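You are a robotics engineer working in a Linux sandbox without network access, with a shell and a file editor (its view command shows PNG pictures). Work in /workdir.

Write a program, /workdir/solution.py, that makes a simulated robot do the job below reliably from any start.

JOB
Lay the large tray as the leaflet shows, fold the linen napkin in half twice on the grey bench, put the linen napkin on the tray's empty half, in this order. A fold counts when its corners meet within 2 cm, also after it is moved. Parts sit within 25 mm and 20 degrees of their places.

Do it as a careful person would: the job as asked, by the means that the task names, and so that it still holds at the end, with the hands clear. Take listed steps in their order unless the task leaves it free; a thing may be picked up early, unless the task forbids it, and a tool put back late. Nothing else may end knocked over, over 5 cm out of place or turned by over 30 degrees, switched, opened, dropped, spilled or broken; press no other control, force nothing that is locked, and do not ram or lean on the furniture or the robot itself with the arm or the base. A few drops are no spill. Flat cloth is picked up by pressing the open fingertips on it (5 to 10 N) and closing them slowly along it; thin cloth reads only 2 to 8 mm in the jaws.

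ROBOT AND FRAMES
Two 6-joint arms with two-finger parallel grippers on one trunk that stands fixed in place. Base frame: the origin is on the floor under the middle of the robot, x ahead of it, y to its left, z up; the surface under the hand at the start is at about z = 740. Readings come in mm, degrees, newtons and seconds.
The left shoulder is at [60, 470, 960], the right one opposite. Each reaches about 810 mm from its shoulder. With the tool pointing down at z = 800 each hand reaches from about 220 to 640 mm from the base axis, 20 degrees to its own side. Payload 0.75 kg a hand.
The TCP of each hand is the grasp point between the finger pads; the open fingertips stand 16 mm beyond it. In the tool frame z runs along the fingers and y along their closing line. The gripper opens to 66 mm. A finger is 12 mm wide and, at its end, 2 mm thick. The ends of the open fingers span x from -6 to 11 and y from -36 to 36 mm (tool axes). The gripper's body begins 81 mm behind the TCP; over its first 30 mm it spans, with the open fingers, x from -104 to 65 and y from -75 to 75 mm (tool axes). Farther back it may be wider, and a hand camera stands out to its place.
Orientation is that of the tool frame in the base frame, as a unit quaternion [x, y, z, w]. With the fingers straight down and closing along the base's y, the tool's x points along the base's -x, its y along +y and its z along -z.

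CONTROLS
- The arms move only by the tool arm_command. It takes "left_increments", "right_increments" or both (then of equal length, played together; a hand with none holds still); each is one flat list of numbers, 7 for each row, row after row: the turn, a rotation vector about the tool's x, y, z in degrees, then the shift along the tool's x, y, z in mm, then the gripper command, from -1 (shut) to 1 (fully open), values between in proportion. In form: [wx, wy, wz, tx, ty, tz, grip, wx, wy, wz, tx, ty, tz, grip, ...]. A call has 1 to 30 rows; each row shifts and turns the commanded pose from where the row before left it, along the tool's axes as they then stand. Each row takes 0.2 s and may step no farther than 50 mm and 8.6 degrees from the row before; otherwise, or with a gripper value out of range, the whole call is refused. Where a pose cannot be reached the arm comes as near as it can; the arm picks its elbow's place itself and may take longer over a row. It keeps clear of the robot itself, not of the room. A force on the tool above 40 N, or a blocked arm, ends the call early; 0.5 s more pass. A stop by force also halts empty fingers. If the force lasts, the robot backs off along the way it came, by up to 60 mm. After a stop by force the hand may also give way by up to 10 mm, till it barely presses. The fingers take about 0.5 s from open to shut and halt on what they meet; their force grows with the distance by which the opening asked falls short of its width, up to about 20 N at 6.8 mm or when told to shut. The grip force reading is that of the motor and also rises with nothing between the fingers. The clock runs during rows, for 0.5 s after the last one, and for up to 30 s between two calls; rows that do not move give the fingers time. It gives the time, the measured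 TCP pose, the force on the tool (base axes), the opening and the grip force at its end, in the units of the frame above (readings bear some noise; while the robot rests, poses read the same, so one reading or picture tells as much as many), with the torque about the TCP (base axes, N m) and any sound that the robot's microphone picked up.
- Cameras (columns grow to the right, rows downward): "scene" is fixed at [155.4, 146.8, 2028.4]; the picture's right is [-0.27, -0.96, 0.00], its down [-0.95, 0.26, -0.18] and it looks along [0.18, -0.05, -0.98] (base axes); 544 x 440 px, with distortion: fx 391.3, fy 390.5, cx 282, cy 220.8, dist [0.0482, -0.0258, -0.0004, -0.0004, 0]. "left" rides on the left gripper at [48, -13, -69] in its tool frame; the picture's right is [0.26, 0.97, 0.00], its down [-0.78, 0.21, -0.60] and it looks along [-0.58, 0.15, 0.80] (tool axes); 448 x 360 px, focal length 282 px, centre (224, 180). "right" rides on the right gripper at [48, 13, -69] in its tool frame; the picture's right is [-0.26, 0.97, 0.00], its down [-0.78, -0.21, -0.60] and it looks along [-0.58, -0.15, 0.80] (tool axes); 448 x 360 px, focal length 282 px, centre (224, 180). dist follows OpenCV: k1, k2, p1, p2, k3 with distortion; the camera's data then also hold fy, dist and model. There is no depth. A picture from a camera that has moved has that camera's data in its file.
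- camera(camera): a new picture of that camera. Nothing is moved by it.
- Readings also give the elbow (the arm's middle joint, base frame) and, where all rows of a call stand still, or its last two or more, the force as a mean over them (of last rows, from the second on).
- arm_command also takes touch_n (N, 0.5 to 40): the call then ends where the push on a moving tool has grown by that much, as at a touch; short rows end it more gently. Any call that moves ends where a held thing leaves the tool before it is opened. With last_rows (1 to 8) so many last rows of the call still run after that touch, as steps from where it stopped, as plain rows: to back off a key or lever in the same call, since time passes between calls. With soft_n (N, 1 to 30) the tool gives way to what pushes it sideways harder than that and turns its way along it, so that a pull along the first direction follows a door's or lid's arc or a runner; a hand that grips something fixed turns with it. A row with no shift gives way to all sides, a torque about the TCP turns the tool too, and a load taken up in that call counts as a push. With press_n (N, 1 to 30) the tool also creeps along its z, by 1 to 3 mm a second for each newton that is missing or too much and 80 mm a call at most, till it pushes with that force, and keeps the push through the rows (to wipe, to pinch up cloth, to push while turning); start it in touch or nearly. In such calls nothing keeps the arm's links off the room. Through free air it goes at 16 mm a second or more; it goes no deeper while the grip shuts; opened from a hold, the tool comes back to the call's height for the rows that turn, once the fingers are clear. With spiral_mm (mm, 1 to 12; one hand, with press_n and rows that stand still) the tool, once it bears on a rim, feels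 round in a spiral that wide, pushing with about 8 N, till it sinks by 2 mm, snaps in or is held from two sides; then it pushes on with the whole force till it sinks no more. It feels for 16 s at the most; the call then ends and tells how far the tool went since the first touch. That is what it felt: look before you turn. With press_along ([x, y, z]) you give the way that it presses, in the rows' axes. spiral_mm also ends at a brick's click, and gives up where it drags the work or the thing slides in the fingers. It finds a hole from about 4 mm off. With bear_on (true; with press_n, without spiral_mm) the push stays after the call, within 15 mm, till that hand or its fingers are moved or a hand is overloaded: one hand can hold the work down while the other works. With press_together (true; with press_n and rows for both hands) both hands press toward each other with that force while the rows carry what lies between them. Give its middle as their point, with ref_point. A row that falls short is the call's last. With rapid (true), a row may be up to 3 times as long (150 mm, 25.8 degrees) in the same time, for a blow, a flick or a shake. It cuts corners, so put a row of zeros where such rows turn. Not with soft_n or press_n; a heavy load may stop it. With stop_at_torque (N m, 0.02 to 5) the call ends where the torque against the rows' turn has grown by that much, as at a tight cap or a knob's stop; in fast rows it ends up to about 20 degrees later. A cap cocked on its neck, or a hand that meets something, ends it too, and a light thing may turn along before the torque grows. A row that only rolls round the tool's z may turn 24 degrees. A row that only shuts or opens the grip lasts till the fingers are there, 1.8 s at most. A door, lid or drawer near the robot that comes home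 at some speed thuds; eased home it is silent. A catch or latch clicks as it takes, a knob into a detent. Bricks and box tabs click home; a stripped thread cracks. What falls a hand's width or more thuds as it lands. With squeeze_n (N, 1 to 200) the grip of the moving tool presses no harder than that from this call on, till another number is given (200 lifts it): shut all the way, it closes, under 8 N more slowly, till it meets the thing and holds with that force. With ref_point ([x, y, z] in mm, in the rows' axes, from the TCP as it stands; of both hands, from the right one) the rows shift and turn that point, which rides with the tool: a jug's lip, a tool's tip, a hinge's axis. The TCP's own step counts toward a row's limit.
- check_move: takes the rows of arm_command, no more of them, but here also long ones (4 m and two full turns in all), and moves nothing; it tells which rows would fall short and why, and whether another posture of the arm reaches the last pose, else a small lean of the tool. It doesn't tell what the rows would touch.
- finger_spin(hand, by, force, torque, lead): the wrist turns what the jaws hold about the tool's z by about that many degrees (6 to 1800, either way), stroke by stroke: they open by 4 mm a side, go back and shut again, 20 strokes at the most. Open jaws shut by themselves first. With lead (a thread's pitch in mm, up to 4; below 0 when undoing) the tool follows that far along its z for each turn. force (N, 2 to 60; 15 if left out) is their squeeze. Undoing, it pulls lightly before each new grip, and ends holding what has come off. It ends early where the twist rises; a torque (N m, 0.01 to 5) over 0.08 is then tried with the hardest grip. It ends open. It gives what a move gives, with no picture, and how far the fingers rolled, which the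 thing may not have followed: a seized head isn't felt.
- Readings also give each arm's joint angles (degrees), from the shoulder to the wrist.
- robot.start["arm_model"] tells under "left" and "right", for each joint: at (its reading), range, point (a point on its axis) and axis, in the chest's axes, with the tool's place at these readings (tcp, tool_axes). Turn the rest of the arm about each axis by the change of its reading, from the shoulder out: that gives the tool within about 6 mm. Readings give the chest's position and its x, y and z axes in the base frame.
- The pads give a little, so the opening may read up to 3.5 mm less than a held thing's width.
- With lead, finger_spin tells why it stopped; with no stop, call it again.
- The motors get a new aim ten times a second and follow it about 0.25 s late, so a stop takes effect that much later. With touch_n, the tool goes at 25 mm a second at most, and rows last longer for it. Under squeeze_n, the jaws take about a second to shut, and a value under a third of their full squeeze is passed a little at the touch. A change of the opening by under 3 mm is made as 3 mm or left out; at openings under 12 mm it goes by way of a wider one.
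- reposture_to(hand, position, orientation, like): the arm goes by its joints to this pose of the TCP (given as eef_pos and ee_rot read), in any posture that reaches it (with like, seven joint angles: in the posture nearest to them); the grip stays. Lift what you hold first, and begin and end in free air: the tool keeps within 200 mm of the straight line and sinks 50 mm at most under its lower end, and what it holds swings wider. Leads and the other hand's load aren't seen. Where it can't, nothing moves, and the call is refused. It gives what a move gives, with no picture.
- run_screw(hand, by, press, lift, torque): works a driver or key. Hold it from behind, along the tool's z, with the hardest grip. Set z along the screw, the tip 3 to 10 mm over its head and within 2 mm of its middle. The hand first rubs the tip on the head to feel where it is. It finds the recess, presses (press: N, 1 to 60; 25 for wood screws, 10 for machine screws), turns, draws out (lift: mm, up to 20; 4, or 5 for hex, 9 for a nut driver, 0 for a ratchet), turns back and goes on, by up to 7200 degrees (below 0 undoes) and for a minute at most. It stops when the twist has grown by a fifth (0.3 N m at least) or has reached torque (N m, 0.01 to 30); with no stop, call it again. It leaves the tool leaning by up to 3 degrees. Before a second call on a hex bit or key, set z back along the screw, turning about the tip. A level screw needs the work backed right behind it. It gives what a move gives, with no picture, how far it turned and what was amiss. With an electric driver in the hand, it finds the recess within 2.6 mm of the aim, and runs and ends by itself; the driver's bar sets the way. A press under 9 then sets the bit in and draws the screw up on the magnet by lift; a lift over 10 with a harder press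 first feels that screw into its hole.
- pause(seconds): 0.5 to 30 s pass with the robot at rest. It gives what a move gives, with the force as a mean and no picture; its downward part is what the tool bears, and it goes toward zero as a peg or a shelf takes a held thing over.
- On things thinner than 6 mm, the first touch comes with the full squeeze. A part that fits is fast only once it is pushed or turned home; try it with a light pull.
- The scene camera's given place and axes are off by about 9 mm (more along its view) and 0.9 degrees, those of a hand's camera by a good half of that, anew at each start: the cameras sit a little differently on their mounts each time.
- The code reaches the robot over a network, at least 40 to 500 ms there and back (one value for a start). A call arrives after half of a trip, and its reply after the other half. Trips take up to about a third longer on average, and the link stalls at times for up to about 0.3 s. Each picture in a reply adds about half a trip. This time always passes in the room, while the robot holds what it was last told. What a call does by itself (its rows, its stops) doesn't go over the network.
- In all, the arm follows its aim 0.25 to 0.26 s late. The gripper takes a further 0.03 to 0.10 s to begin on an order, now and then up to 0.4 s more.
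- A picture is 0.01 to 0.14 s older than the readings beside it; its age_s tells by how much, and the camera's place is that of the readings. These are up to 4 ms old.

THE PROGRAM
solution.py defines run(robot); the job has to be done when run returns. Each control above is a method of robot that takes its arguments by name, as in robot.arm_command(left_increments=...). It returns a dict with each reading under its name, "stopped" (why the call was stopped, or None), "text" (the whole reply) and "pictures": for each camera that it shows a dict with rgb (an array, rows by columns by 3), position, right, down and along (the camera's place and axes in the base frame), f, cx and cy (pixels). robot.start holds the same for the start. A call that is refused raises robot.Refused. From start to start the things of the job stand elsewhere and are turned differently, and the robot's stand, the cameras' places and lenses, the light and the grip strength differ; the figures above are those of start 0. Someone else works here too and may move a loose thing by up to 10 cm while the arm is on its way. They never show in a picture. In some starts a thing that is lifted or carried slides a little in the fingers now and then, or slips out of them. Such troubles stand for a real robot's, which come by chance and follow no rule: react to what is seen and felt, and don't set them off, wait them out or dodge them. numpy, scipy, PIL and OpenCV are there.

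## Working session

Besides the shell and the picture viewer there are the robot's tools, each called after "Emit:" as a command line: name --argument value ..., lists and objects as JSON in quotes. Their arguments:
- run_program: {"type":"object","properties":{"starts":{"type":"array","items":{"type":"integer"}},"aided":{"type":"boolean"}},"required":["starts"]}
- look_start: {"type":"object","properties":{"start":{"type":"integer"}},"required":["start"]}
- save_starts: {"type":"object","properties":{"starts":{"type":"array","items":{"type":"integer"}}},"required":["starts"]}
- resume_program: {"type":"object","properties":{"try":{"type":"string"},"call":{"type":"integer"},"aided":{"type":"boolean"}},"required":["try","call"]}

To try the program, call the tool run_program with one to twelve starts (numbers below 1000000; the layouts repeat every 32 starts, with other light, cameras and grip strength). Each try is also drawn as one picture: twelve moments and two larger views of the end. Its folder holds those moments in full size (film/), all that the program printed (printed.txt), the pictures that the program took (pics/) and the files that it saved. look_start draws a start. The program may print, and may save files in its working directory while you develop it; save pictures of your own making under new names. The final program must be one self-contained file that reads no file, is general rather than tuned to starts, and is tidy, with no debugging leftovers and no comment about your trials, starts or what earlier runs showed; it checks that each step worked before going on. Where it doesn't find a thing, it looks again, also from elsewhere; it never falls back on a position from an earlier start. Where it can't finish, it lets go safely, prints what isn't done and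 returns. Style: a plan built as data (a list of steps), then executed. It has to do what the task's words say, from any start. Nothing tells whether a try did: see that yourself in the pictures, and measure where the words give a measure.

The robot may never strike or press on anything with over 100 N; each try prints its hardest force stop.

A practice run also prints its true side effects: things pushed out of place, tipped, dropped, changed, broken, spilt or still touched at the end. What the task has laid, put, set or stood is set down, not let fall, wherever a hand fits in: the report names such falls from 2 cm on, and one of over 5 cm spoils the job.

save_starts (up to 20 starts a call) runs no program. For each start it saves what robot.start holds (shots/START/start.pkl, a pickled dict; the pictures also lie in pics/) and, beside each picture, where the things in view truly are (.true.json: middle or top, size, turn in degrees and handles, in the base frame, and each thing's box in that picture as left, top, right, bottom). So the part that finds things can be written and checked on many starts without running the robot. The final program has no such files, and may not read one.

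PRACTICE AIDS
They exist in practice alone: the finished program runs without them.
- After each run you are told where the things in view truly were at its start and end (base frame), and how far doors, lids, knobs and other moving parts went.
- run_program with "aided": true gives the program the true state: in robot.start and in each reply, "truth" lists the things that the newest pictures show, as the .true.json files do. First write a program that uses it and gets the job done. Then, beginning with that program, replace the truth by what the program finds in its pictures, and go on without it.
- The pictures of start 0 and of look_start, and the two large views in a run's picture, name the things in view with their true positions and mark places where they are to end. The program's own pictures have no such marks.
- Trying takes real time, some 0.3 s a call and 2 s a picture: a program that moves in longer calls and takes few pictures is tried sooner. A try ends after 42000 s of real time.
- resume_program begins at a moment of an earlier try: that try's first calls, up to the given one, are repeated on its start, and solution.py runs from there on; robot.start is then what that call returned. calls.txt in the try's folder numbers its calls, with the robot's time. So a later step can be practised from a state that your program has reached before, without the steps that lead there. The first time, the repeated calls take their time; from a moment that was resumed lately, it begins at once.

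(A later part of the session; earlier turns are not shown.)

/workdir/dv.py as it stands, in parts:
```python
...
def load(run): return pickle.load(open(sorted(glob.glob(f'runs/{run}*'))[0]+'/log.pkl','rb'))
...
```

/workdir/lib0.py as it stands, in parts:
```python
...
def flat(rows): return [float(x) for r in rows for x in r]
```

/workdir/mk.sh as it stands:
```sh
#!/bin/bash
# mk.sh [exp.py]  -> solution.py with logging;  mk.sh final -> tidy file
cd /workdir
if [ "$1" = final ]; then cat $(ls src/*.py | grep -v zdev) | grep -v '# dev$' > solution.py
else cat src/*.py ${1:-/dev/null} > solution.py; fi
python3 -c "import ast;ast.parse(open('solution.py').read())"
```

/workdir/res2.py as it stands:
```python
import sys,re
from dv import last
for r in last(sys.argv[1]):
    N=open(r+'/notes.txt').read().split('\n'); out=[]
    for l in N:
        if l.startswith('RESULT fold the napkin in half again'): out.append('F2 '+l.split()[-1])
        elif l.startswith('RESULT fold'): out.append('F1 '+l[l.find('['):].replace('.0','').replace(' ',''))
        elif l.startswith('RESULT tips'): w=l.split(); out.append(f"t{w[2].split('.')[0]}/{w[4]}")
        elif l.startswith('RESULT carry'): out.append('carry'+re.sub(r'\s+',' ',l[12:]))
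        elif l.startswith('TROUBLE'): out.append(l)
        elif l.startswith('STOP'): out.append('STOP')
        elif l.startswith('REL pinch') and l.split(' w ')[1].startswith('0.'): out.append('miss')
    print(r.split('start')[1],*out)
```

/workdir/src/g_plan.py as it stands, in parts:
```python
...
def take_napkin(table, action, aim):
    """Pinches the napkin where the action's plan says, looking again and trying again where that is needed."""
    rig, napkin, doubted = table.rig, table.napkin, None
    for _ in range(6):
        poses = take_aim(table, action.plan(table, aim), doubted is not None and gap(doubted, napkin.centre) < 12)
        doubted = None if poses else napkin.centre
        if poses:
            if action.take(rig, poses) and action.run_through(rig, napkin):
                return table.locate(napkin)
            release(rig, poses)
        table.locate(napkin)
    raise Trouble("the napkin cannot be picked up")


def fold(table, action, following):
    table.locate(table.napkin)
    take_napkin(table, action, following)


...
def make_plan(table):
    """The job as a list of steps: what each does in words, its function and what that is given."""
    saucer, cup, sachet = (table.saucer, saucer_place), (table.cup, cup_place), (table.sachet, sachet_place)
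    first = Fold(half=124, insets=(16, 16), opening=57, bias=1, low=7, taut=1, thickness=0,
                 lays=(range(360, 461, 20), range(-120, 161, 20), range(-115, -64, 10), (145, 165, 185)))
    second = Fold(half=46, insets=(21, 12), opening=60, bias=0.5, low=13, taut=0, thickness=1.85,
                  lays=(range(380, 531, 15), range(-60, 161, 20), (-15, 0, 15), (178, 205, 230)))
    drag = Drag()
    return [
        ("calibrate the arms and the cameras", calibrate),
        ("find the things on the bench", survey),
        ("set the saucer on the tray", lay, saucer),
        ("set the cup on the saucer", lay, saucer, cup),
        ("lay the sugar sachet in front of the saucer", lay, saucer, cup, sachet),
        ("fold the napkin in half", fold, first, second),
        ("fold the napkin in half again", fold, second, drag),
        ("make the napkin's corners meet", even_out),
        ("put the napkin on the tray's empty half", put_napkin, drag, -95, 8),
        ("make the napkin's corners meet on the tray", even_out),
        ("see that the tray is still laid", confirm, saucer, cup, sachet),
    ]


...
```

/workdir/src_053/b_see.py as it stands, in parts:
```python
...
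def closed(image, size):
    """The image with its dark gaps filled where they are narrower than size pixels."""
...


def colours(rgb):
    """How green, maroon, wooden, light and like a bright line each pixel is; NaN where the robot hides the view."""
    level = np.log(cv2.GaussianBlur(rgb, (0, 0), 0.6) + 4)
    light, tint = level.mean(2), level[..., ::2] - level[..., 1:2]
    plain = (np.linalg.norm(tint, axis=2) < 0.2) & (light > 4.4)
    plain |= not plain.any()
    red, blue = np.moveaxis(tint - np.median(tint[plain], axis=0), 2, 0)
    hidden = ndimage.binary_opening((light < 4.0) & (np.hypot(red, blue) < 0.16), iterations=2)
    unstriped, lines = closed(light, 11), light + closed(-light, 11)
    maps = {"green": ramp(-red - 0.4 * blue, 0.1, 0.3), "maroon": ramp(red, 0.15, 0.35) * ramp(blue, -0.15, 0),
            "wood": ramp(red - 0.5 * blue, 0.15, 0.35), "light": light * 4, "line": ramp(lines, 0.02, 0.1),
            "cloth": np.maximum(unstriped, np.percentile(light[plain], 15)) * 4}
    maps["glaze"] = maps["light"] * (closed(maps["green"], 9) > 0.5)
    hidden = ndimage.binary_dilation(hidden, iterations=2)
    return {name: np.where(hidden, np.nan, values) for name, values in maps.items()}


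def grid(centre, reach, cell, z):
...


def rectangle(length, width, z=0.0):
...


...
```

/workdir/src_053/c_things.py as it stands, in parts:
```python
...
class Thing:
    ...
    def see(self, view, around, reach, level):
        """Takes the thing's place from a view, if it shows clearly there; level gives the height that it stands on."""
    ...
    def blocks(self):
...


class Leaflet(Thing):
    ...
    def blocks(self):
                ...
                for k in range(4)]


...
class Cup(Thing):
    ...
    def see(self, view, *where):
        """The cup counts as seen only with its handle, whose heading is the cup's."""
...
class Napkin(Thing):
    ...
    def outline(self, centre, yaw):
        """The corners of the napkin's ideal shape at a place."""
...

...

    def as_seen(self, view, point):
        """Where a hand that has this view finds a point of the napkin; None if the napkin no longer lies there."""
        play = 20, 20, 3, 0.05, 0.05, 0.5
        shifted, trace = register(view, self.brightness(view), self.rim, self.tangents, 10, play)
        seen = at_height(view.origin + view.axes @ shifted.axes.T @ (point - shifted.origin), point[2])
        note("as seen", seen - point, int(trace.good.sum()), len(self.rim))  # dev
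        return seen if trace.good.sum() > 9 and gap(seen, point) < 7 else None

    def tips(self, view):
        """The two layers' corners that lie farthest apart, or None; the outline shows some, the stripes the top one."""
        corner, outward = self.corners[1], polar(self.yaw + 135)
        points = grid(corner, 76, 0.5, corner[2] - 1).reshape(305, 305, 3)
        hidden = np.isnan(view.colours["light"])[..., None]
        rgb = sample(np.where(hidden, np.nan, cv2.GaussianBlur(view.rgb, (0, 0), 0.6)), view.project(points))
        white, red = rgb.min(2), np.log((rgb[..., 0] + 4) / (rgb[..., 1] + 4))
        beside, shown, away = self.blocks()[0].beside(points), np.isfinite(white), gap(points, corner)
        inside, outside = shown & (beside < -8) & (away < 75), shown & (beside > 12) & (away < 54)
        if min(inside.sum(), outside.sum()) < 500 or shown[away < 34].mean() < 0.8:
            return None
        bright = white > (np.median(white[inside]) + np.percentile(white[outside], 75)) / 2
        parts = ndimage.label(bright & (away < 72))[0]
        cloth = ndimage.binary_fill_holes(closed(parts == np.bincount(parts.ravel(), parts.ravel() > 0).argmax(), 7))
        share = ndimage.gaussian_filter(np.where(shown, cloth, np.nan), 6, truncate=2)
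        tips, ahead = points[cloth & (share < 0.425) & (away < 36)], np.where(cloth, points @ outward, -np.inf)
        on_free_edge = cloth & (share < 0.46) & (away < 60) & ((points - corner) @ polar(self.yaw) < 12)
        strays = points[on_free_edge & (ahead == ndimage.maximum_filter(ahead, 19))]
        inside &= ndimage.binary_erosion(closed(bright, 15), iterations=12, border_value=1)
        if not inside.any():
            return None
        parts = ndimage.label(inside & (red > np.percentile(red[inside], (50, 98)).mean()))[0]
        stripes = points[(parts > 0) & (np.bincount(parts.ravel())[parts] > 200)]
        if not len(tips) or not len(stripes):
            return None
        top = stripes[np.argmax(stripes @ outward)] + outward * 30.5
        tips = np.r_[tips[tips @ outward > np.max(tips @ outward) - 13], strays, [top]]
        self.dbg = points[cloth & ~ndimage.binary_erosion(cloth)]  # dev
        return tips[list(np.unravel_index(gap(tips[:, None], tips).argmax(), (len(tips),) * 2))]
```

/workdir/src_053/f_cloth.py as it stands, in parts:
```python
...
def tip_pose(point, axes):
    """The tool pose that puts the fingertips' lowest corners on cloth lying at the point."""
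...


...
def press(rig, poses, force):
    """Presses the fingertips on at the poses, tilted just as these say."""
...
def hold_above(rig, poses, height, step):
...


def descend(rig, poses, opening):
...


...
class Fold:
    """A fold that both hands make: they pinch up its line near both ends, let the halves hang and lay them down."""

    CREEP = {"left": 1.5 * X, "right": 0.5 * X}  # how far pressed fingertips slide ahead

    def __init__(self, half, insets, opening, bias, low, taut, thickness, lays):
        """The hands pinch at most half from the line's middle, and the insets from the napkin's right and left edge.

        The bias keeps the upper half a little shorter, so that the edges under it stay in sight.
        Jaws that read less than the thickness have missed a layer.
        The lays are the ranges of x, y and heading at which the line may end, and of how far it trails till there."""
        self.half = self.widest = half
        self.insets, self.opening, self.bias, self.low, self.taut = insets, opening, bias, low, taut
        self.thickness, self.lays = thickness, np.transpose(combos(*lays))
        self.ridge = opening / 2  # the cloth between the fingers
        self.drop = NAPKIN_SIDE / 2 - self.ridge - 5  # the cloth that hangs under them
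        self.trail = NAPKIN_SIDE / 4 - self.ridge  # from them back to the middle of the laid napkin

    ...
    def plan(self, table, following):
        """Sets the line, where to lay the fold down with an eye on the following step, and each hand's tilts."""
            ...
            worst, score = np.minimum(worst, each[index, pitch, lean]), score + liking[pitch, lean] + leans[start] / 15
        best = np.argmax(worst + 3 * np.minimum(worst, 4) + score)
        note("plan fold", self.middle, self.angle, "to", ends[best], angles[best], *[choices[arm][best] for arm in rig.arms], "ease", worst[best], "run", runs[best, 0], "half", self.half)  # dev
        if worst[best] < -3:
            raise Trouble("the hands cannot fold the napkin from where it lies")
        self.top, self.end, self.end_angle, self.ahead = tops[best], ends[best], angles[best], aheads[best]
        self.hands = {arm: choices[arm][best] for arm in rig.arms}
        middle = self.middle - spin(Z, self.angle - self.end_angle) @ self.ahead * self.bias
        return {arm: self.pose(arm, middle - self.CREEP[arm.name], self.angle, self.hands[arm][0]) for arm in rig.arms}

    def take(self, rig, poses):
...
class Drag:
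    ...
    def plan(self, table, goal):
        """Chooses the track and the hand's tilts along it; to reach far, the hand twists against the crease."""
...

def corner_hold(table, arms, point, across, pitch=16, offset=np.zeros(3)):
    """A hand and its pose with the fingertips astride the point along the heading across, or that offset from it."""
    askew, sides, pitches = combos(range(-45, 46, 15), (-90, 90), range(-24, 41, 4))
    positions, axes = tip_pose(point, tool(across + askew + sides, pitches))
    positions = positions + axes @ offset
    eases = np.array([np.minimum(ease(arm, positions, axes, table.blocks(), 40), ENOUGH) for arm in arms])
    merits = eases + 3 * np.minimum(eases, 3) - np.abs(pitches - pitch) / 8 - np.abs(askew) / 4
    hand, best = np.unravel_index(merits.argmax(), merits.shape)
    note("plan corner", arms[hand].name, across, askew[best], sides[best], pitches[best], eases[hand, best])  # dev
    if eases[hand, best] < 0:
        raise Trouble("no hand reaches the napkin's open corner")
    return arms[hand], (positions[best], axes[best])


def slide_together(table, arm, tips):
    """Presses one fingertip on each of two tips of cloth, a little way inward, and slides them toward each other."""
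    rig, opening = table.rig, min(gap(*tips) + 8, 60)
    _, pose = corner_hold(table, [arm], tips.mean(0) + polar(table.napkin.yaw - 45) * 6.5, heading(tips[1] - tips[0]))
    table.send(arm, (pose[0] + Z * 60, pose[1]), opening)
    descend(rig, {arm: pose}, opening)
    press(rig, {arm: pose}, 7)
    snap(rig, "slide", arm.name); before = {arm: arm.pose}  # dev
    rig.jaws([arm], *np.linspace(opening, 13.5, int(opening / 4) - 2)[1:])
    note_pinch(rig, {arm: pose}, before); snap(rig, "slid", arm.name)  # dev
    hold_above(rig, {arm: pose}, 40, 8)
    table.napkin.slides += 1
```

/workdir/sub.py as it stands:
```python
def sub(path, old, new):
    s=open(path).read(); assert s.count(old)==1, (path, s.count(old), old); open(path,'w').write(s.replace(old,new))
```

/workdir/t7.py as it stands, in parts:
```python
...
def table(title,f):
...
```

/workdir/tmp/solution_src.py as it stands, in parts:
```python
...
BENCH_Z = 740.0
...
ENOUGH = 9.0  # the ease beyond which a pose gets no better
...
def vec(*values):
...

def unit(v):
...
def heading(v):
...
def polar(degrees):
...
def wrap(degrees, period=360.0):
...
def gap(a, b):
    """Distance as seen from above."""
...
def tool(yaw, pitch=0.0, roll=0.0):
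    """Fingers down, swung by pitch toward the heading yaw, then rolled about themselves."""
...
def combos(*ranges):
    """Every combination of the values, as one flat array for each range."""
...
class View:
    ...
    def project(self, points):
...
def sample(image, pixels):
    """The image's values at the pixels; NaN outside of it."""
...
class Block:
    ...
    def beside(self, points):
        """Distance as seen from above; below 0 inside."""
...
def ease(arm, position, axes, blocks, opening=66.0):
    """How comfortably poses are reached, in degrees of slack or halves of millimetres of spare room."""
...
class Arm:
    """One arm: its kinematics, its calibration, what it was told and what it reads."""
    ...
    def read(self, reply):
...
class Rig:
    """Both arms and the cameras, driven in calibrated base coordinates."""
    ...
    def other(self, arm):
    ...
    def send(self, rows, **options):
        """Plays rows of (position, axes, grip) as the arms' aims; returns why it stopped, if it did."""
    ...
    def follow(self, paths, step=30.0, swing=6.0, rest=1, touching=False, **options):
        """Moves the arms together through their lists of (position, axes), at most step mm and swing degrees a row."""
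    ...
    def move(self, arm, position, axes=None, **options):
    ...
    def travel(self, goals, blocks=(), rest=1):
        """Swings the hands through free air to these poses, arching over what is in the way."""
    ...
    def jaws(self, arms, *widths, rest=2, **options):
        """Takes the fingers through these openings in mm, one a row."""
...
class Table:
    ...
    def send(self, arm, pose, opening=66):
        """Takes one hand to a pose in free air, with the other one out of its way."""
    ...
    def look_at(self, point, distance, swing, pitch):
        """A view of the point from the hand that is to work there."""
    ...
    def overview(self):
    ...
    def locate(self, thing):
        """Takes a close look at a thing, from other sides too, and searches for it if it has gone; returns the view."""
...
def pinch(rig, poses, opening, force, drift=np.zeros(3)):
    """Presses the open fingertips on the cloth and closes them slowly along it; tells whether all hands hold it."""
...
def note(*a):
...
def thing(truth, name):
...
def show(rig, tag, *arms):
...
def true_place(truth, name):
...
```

```bash
cd /workdir && python3 - <<'E'
from sub import sub
sub('src/c_things.py','''    def as_seen(self, view, point):''','''    def shortfall(self, corners):
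        """By how much these corners lie nearer together than those of the flat napkin."""
        return np.max(pdist(rectangle(*self.size)) - pdist(corners))

    def extremes(self, view):
        """The four outermost points of the cloth, however rumpled it is, in the order of its corners."""
        points = grid(self.centre, 260, 2.0, BENCH_Z).reshape(261, 261, 3)
        light = sample(view.colours["cloth"], view.project(points))
        bright = light > np.nanpercentile(light, (50, 92)) @ (0.4, 0.6)
        cloth = points[largest(ndimage.binary_opening(bright, iterations=3))]
        ways = polar(self.yaw + np.arange(15, 76, 10)[:, None] + np.arange(0, 360, 90))
        return max(cloth[np.argmax(ways @ cloth.T, axis=2)], key=lambda c: np.cross(c[2] - c[0], c[3] - c[1])[2])

    def as_seen(self, view, point):''')
sub('src/c_things.py','''        parts = ndimage.label(bright & (away < 72))[0]
        cloth = ndimage.binary_fill_holes(closed(parts == np.bincount(parts.ravel(), parts.ravel() > 0).argmax(), 7))
''','''        cloth = ndimage.binary_fill_holes(closed(largest(bright & (away < 72)), 7))
''')
sub('src/b_see.py','''def colours(rgb):''','''def largest(mask):
    """The mask's largest connected part."""
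    parts = ndimage.label(mask)[0]
    return parts == np.bincount(parts.ravel(), mask.ravel()).argmax()


def colours(rgb):''')
sub('src/f_cloth.py','''def corner_hold(table, arms, point, across, pitch=16, offset=np.zeros(3)):
    """A hand and its pose with the fingertips astride the point along the heading across, or that offset from it."""
    askew, sides, pitches = combos(range(-45, 46, 15), (-90, 90), range(-24, 41, 4))
    positions, axes = tip_pose(point, tool(across + askew + sides, pitches))
    positions = positions + axes @ offset
    eases = np.array([np.minimum(ease(arm, positions, axes, table.blocks(), 40), ENOUGH) for arm in arms])
''','''def corner_hold(table, arms, point, across, pitch=16, offset=np.zeros(3), stroke=np.zeros(3)):
    """A hand and its pose with the fingertips astride the point along the heading across, or that offset from it."""
    askew, sides, pitches = combos(range(-45, 46, 15), (-90, 90), range(-24, 41, 4))
    positions, axes = tip_pose(point, tool(across + askew + sides, pitches))
    positions = positions + axes @ offset
    ends = np.array([positions, positions + stroke])
    eases = np.array([np.minimum(ease(arm, ends, axes, table.blocks(), 40).min(0), ENOUGH) for arm in arms])
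''')
sub('src/f_cloth.py','''"no hand reaches the napkin's open corner"''','''"no hand reaches the napkin's corner"''')
sub('src/f_cloth.py','''def slide_together(table, arm, tips):
    """Presses one fingertip on each of two tips of cloth, a little way inward, and slides them toward each other."""
    rig, opening = table.rig, min(gap(*tips) + 8, 60)
    _, pose = corner_hold(table, [arm], tips.mean(0) + polar(table.napkin.yaw - 45) * 6.5, heading(tips[1] - tips[0]))
    table.send(arm, (pose[0] + Z * 60, pose[1]), opening)
    descend(rig, {arm: pose}, opening)
    press(rig, {arm: pose}, 7)
''','''def touch_down(table, arm, pose, opening):
    table.send(arm, (pose[0] + Z * 60, pose[1]), opening)
    descend(table.rig, {arm: pose}, opening)
    press(table.rig, {arm: pose}, 7)


def slide_along(table, start, end):
    """Presses both fingertips on the cloth and slides it along with them."""
    arm, (position, axes) = corner_hold(table, table.rig.arms, start, heading(end - start), stroke=end - start)
    touch_down(table, arm, (position, axes), 12)
    table.rig.move(arm, position + end - start, axes, step=8, touching=True)
    show(table.rig, "slid along", arm)  # dev
    hold_above(table.rig, {arm: arm.pose}, 40, 8)


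def slide_together(table, arm, tips):
    """Presses one fingertip on each of two tips of cloth, a little way inward, and slides them toward each other."""
    rig, opening = table.rig, min(gap(*tips) + 8, 60)
    _, pose = corner_hold(table, [arm], tips.mean(0) + polar(table.napkin.yaw - 45) * 6.5, heading(tips[1] - tips[0]))
    touch_down(table, arm, pose, opening)
''')
sub('src/g_plan.py','''def fold(table, action, following):''','''def smooth_out(table):
    """If the napkin has got rumpled, slides its corners back to where they lay till it is seen to lie flat."""
    napkin, centre, yaw = table.napkin, table.napkin.centre, table.napkin.yaw
    places = napkin.outline(centre, yaw) * (X + Y) + Z * BENCH_Z
    for _ in range(8):
        TAG[0] = "smooth"  # dev
        view = table.look_at(centre, napkin.distance, 0, napkin.pitches[0])
        if table.see(napkin, view, centre, 130) and napkin.shortfall(napkin.corners) < 6:
            return
        napkin.centre, napkin.yaw = centre, yaw
        corners = napkin.extremes(table.overview())
        note("RESULT smooth", corners[:, :2].round().tolist(), napkin.shortfall(corners), gap(corners, places)); cloth(table.rig, "rumpled")  # dev
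        if napkin.shortfall(corners) < 18:
            return
        worst = np.argmax(gap(corners, places) * (table.tray.blocks()[0].beside(corners) > 0))
        corner, place = corners[worst], places[worst]
        slide_along(table, corner + unit(corners.mean(0) - corner) * 14, place + unit(centre - place) * 16)


def fold(table, action, following):''')
sub('src/g_plan.py','''        ("fold the napkin in half", fold, first, second),''','''        ("see that the napkin lies flat", smooth_out),
        ("fold the napkin in half", fold, first, second),''')
sub('src/f_cloth.py','''    CREEP = {"left": 1.5 * X, "right": 0.5 * X}  # how far pressed fingertips slide ahead

    def __init__(self, half, insets, opening, bias, low, taut, thickness, lays):
        """The hands pinch at most half from the line's middle, and the insets from the napkin's right and left edge.

''','''    def __init__(self, half, insets, nearer, opening, bias, low, taut, thickness, lays):
        """The hands pinch at most half from the line's middle, and the insets from the napkin's left and right edge.

        Each aims a little nearer to the robot, since pressed fingertips slide ahead and hanging cloth shifts.
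''')
sub('src/f_cloth.py','''        self.insets, self.opening, self.bias, self.low, self.taut = insets, opening, bias, low, taut
        self.thickness, self.lays = thickness, np.transpose(combos(*lays))
''','''        self.insets, self.nearer, self.opening, self.bias = insets, nearer, opening, bias
        self.low, self.taut, self.thickness, self.lays = low, taut, thickness, np.transpose(combos(*lays))
''')
sub('src/f_cloth.py','''        return {arm: self.pose(arm, middle - self.CREEP[arm.name], self.angle, self.hands[arm][0]) for arm in rig.arms}
''','''        return {arm: self.pose(arm, middle - X * nearer, self.angle, self.hands[arm][0])
                for arm, nearer in zip(rig.arms, self.nearer)}
''')
sub('src/g_plan.py','insets=(16, 16), opening=57, bias=1,','insets=(16, 16), nearer=(4.5, 0), opening=57, bias=2.5,')
sub('src/g_plan.py','insets=(21, 12), opening=60,','insets=(21, 12), nearer=(1.5, 0.5), opening=60,')
E
cat > mkres3.py <<'E'
# mkres3.py run:start -> expres.py: resume at the first look at the napkin after the dishes, and go on with the plan
from dv import *
import base64,zlib
S={}
for a in sys.argv[1:]:
    run,s=a.split(':'); r=f'runs/{run}_start{s}'
    L=pickle.load(open(r+'/log.pkl','rb')); N=open(r+'/notes.txt').read().split('\n')
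    k=next(i for i,l in enumerate(N) if l.startswith('RESULT lay the sugar')); i=int(next(l for l in N[k:] if l.startswith('pic ')).split()[1])
    cam=[c for c in (l.split() for l in open(r+'/calls.txt')) if c[3]=='camera'][i]
    P={}
    for l in L[:i+1]:
        for n in ('leaflet','tray','saucer','cup','sugar sachet','sugar holder'):
            p=true_place(l['truth'],n)
            if p: P[n]=p
    c=A(thing(L[0]['truth'],'linen napkin')['own_corners'])
    front=float(next(l for l in N if l.startswith('front ')).split()[1])-3
    S[tuple(np.round(L[i]['arms']['right']['reading'][0]).tolist())]=dict(arms=L[i]['arms'],scene=L[i]['scene_error'],P=P,napkin=(c.mean(0),wrap(heading(c[1]-c[0]),90)),front=front)
    print(r,'call',int(cam[0])-1,P,front)
open('expres.py','w').write(f'''
import base64,zlib
STATE=pickle.loads(zlib.decompress(base64.b64decode({base64.b64encode(zlib.compress(pickle.dumps(S)))!r})))
def _init(self, robot):
    self.robot=robot; p=A(robot.start['right_eef_pos']); st=self.st=STATE[min(STATE,key=lambda k:np.linalg.norm(A(k)-p))]
    self.left,self.right=Arm.__new__(Arm),Arm.__new__(Arm); self.left.__dict__.update(st['arms']['left']); self.right.__dict__.update(st['arms']['right'])
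    self.arms=self.left,self.right; self.scene_error=st['scene']; self.reply=robot.start
Rig.__init__=_init
def begin(table):
    note('VARIANT',{{}}); st=table.rig.st
    for t in table.solids: t.centre,t.yaw=st['P'][t.name][:2]
    table.sachet.standing=False; table.napkin.centre,table.napkin.yaw=st['napkin']; table.front=st['front']
_make_plan=make_plan
def make_plan(table): return _make_plan(table)[5:]
''')
E
python3 mkres3.py 053:335 && ./mk.sh expres.py
```

```text
runs/053_start335 call 157 {'tray': (array([ 440., -315.,  740.]), 0.0, False), 'saucer': (array([ 475., -396.,  748.]), 167.0, False), 'cup': (array([ 474.3, -392.4,  755. ]), -171.0, False), 'sugar sachet': (array([ 359., -398.,  748.]), 90.0, False), 'sugar holder': (array([ 620., -117.,  740.]), 3.0, False), 'leaflet': (array([ 793., -252.,  740.]), -6.0, False)} 228.75
```

Emit:
resume_program --try "053_start335" --call 157 --aided true

```text
start 335: the program ran to its end; ended at 381 s after 32 calls; force stops 0; side effects: none; picture: runs/056_start335/film.png
truly, at the start (base frame, mm): green saucer middle [418.0, 281.0, 751.0], turned 174.0 degrees; green cup middle [701.0, 187.0, 771.0], turned 86.0 degrees; sugar sachet middle [621.0, -116.0, 781.0], turned -87.0 degrees; linen napkin middle [450.0, 50.0, 740.0], its own corners [[305.0, 185.0, 740.0], [315.0, -95.0, 740.0], [595.0, -85.0, 740.0], [585.0, 195.0, 740.0]], 100% lying open; grey bench top [610.0, -50.0, 740.0], turned -90.0 degrees; tray's empty half top [440.0, -232.0, 748.0], turned -90.0 degrees
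truly, at the end (base frame, mm): green saucer middle [495.0, -388.0, 759.0], turned 168.0 degrees; green cup middle [424.0, 113.0, 772.0], turned 165.0 degrees; sugar sachet middle [621.0, -116.0, 781.0], turned -87.0 degrees; linen napkin middle [441.0, 164.0, 745.0], its own corners [[584.0, 173.0, 741.0], [492.0, 282.0, 740.0], [296.0, 209.0, 740.0], [352.0, 67.0, 745.0]], 42% lying open; grey bench top [610.0, -50.0, 740.0], turned -90.0 degrees; tray's empty half top [445.0, -226.0, 748.0], turned -85.0 degrees; large wooden tray middle [452.0, -309.0, 748.0], turned -85.0 degrees
Could not see that the napkin lies flat: no hand reaches the napkin's corner.
Not done: see that the napkin lies flat; fold the napkin in half; fold the napkin in half again; make the napkin's corners meet; put the napkin on the tray's empty half; make the napkin's corners meet on the tray; see that the tray is still laid.
```

View /workdir/runs/056_start335/film.png

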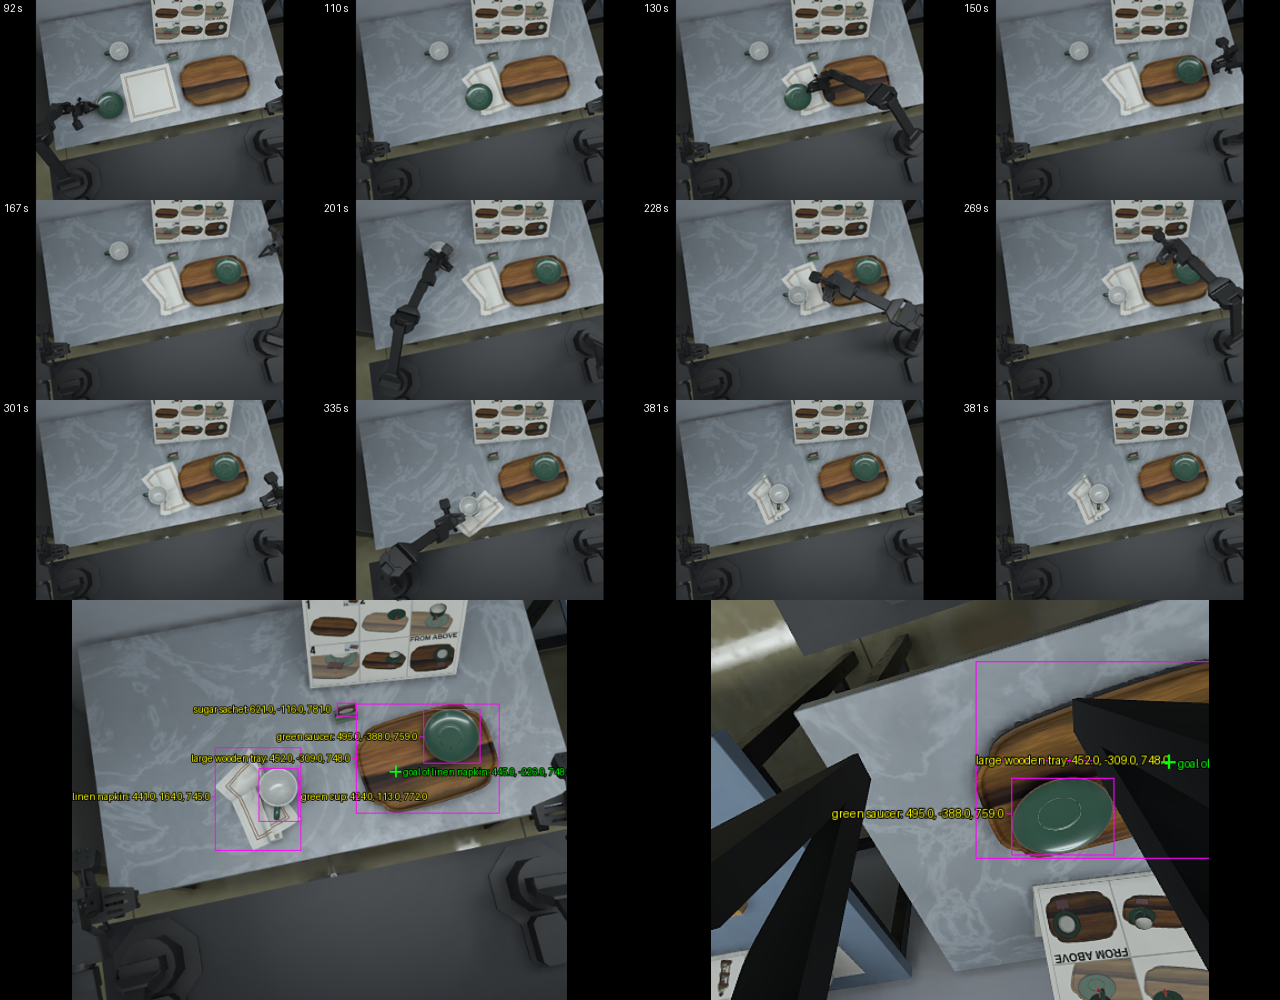

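```bash
cd /workdir && cut -c1-220 runs/056_start335/notes.txt | head -50; sed -n '150,160p' runs/056_start335/calls.txt; sed -n '150,160p' runs/053_start335/calls.txt
```

```text
VARIANT {}
pic 0 right smooth None
see napkin 0.38 [438.  26. 740.] 8.92
pic 1 scene smooth None
RESULT smooth [[530.0, 84.0], [312.0, 10.0], [332.0, -150.0], [598.0, -102.0]] 118.75 [123.8 175.1  57.6  17.4]
  napkin rumpled [[311, 17, 753], [326, -154, 740], [599, -110, 740], [533, 84, 740]] 759.0 0.62 [[311, 17], [326, -154], [599, -110], [533, 84]]
plan corner left 92.81 0.0 -90.0 16.0 9.0
above [-0.8 -1.4  5. ]
tilts [0.2]
slid along l t=332.8 pos [315.7 173.  759.4] lag [ 0.2  5.4 -2.7] [ 1.1  0.3 -0.1] F [ 3.1 -8.4  2.3] w 12.4 g 0.6 stop None
pic 2 right smooth None
see napkin 0.18 [379.5  28.2 740. ] 12.05
pic 3 scene smooth None
RESULT smooth [[322.0, 178.0], [230.0, 122.0], [254.0, -210.0], [444.0, -30.0]] 172.3 [263.5  98.  130.3 160.6]
  napkin rumpled [[325, 185, 740], [209, 103, 706], [326, -119, 740], [445, -35, 740]] 769.0 0.48 [[209, 103], [326, -119], [445, -35], [325, 185]]
plan corner left 4.34 0.0 -90.0 16.0 9.0
above [1.2 0.8 5.1]
tilts [-0.14]
slid along l t=364.9 pos [571.6 176.1 760.1] lag [ -4.5  12.  -23.6] [2.1 1.3 0. ] F [-13.2   3.8  14.6] w 12.1 g 0.1 stop None
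pic 4 right smooth None
see napkin 0.2 [558.  163.2 740. ] 29.55
pic 5 scene smooth None
RESULT smooth [[488.0, 284.0], [296.0, 206.0], [356.0, 72.0], [576.0, 174.0]] 146.24 [131.6  23.  171.8 259.6]
  napkin rumpled [[584, 173, 741], [492, 282, 740], [296, 209, 740], [352, 67, 745]] 765.0 0.42 [[296, 209], [352, 67], [584, 173], [492, 282]]
plan corner left -85.14 0.0 -90.0 8.0 -9.31
TROUBLE see that the napkin lies flat no hand reaches the napkin's corner
pic 6 scene final None
150 295.2 s arm_command
151 296.5 s arm_command
152 297.7 s arm_command
153 301.5 s arm_command
154 301.5 s camera
155 305.3 s arm_command
156 305.3 s camera
157 309.1 s arm_command
158 312.7 s arm_command
159 312.8 s camera
160 316.3 s arm_command
150 290.7 s arm_command
151 292.0 s arm_command
152 293.2 s arm_command
153 297.0 s arm_command
154 297.0 s camera
155 300.8 s arm_command
156 300.8 s camera
157 304.5 s arm_command
158 304.6 s camera
159 308.3 s arm_command
160 308.3 s camera
```

```bash
cd /workdir && python3 - <<'E'
from sub import sub
sub('src/f_cloth.py','''def touch_down(table, arm, pose, opening):
    table.send(arm, (pose[0] + Z * 60, pose[1]), opening)
    descend(table.rig, {arm: pose}, opening)
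    press(table.rig, {arm: pose}, 7)


def slide_along(table, start, end):
    """Presses both fingertips on the cloth and slides it along with them."""
    arm, (position, axes) = corner_hold(table, table.rig.arms, start, heading(end - start), stroke=end - start)
    touch_down(table, arm, (position, axes), 12)
    table.rig.move(arm, position + end - start, axes, step=8, touching=True)
    show(table.rig, "slid along", arm)  # dev
    hold_above(table.rig, {arm: arm.pose}, 40, 8)

''','''def slide_apart(table, starts, strokes):
    """Each hand presses its fingertips on the cloth at its start and slides the cloth along by its stroke."""
    rig = table.rig
    poses = dict(corner_hold(table, [arm], start, 0, stroke=stroke)
                 for arm, start, stroke in zip(rig.arms, starts, strokes))
    rig.travel({arm: (position + Z * 80, axes) for arm, (position, axes) in poses.items()}, table.blocks())
    descend(rig, poses, 12)
    press(rig, poses, 7)
    ends = {arm: (poses[arm][0] + stroke, poses[arm][1]) for arm, stroke in zip(rig.arms, strokes)}
    rig.follow({arm: [end] for arm, end in ends.items()}, step=8, touching=True)
    show(rig, "slid apart", *rig.arms)  # dev
    hold_above(rig, ends, 40, 8)

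''')
sub('src/f_cloth.py','''    touch_down(table, arm, pose, opening)
''','''    table.send(arm, (pose[0] + Z * 60, pose[1]), opening)
    descend(rig, {arm: pose}, opening)
    press(rig, {arm: pose}, 7)
''')
sub('src/g_plan.py','''        worst = np.argmax(gap(corners, places) * (table.tray.blocks()[0].beside(corners) > 0))
        corner, place = corners[worst], places[worst]
        slide_along(table, corner + unit(corners.mean(0) - corner) * 14, place + unit(centre - place) * 16)
''','''        pair = min([0, 2], [1, 3], key=lambda pair: gap(*corners[pair]))
        starts = corners[pair] + unit(corners.mean(0) - corners[pair]) * 14
        slide_apart(table, starts, places[pair] + unit(centre - places[pair]) * 18 - starts)
''')
sub('src/g_plan.py','slides its corners back to where they lay till it is seen to lie flat','draws opposite corners back to where they lay till it is seen to lie flat')
sub('src/g_plan.py','yaw = table.napkin, table.napkin.centre, table.napkin.yaw','yaw = table.napkin, table.napkin.centre, wrap(table.napkin.yaw, 90)')
sub('src/g_plan.py','for _ in range(8):\n        TAG','for _ in range(6):\n        TAG')
s=open('mkres3.py').read()
s=s.replace("""k=next(i for i,l in enumerate(N) if l.startswith('RESULT lay the sugar')); i=int(next(l for l in N[k:] if l.startswith('pic ')).split()[1])""","i=int(i)").replace("run,s=a.split(':')","run,s,i=a.split(':')")
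s=s.replace("table.sachet.standing=False; ","table.sachet.standing=st['P']['sugar sachet'][2]; ").replace("return _make_plan(table)[5:]","\n    plan=_make_plan(table); return [plan[k] for k in {STEPS}]").replace("S={}","S={}; STEPS=eval(sys.argv.pop(1))")
open('mkres3.py','w').write(s)
E
python3 mkres3.py [2,5] 053:335:22 && ./mk.sh expres.py
```

```text
runs/053_start335 call 55 {'tray': (array([ 440., -315.,  740.]), 0.0, False), 'saucer': (array([409.,   7., 739.]), 172.0, False), 'cup': (array([699.8, 170.5, 740. ]), 86.0, False), 'sugar sachet': (array([ 621., -116.,  740.]), 3.0, True), 'sugar holder': (array([ 621., -116.,  740.]), 3.0, False), 'leaflet': (array([ 793., -252.,  740.]), -6.0, False)} 228.75
```

Emit:
resume_program --try "053_start335" --call 55 --aided true

```text
start 335: the program ran to its end; ended at 160 s after 25 calls; force stops 0; side effects: none; picture: runs/057_start335/film.png
truly, at the start (base frame, mm): green saucer middle [418.0, 281.0, 751.0], turned 174.0 degrees; green cup middle [701.0, 187.0, 771.0], turned 86.0 degrees; sugar sachet middle [621.0, -116.0, 781.0], turned -87.0 degrees; linen napkin middle [450.0, 50.0, 740.0], its own corners [[305.0, 185.0, 740.0], [315.0, -95.0, 740.0], [595.0, -85.0, 740.0], [585.0, 195.0, 740.0]], 100% lying open; grey bench top [610.0, -50.0, 740.0], turned -90.0 degrees; tray's empty half top [440.0, -232.0, 748.0], turned -90.0 degrees
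truly, at the end (base frame, mm): green saucer middle [471.0, -398.0, 759.0], turned -178.0 degrees; green cup middle [701.0, 187.0, 771.0], turned 86.0 degrees; sugar sachet middle [621.0, -116.0, 781.0], turned -87.0 degrees; linen napkin middle [447.0, 33.0, 740.0], its own corners [[298.0, 162.0, 740.0], [318.0, -117.0, 740.0], [597.0, -96.0, 740.0], [575.0, 184.0, 740.0]], 100% lying open; grey bench top [610.0, -50.0, 740.0], turned -90.0 degrees; tray's empty half top [440.0, -232.0, 748.0], turned -90.0 degrees; large wooden tray middle [440.0, -315.0, 748.0], turned -90.0 degrees
```

```bash
cd /workdir && grep -v '^pic' runs/057_start335/notes.txt | sed -n '/RESULT set the saucer/,$p' | cut -c1-200 | head -60; python3 vw.py 057 - 4 1 smooth/s final
```

```text
RESULT set the saucer on the tray 152.1 
see napkin 0.7 [447.  35. 740.] 4.23
corners [[573.6, 187.4], [296.0, 160.6], [319.3, -115.5], [597.9, -91.4]] [16 11 16 15]
RESULT see that the napkin lies flat 155.8 396
```

View /workdir/tmp/a.png

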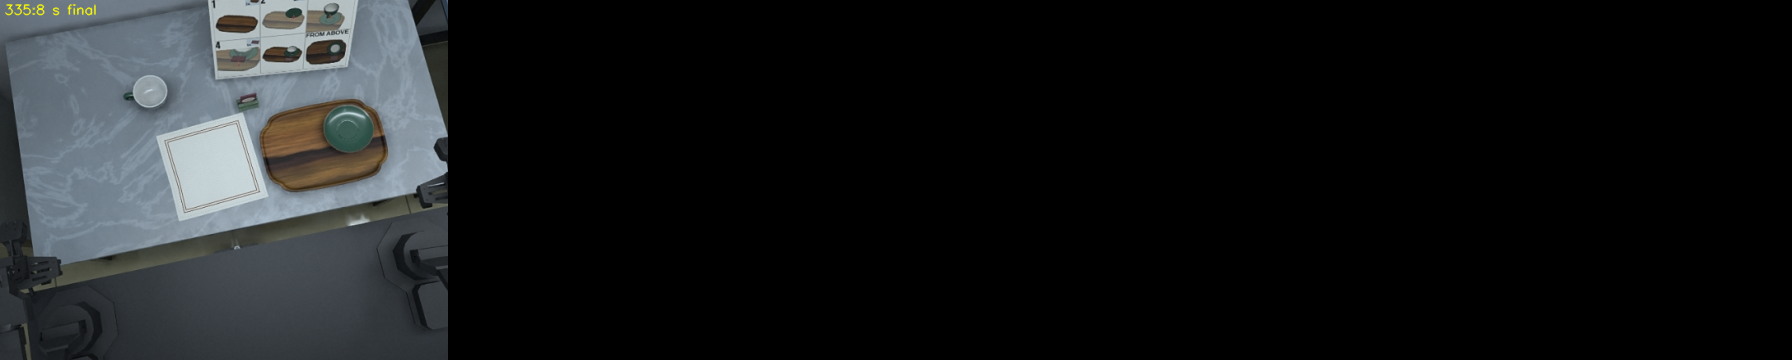

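```bash
cd /workdir && cat > exp.py <<'E'
def vary(k): VARIANT.update(kind=k % 3, reach=(70, 100, 130)[k // 3 % 3], along=(-50, 0, 50)[k // 9 % 3])
def rumple(table):
    rig, napkin = table.rig, table.napkin
    table.locate(napkin); c = napkin.centre; v = VARIANT
    if v['kind'] == 0:
        slide_apart(table, A([c + vec(v['along'], 115, 0), c - Y * 115]), A([-Y * v['reach'], Y * 5]))
    else:
        arm, pose = corner_hold(table, [rig.left], c + vec(v['along'], 110 if v['kind'] == 1 else 60, 0), 90)
        table.send(arm, (pose[0] + Z * 60, pose[1]), 40); pinch(rig, {arm: pose}, 40, 7)
        rig.follow({arm: [(pose[0] + Z * 55, pose[1]), (pose[0] + Z * 45 - Y * v['reach'], pose[1])]}, step=20)
        rig.jaws([arm], 40); rig.move(arm, arm.pose[0] + Z * 60)
_make_plan = make_plan
def make_plan(table):
    plan = _make_plan(table)
    return plan[:5] + [('rumple', rumple)] + plan[5:]
E
./mk.sh exp.py; python3 - <<'E'
from sub import sub
sub('res2.py',"        elif l.startswith('RESULT carry')","        elif l.startswith('RESULT smooth'): out.append('sm'+l.split(']]')[1].split()[0].split('.')[0])\n        elif l.startswith('VARIANT') and len(l)>11: out.append(re.sub(r\"[^-\\d,]\",'',l))\n        elif l.startswith('RESULT carry')")
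E
```

```text
(no output)
```

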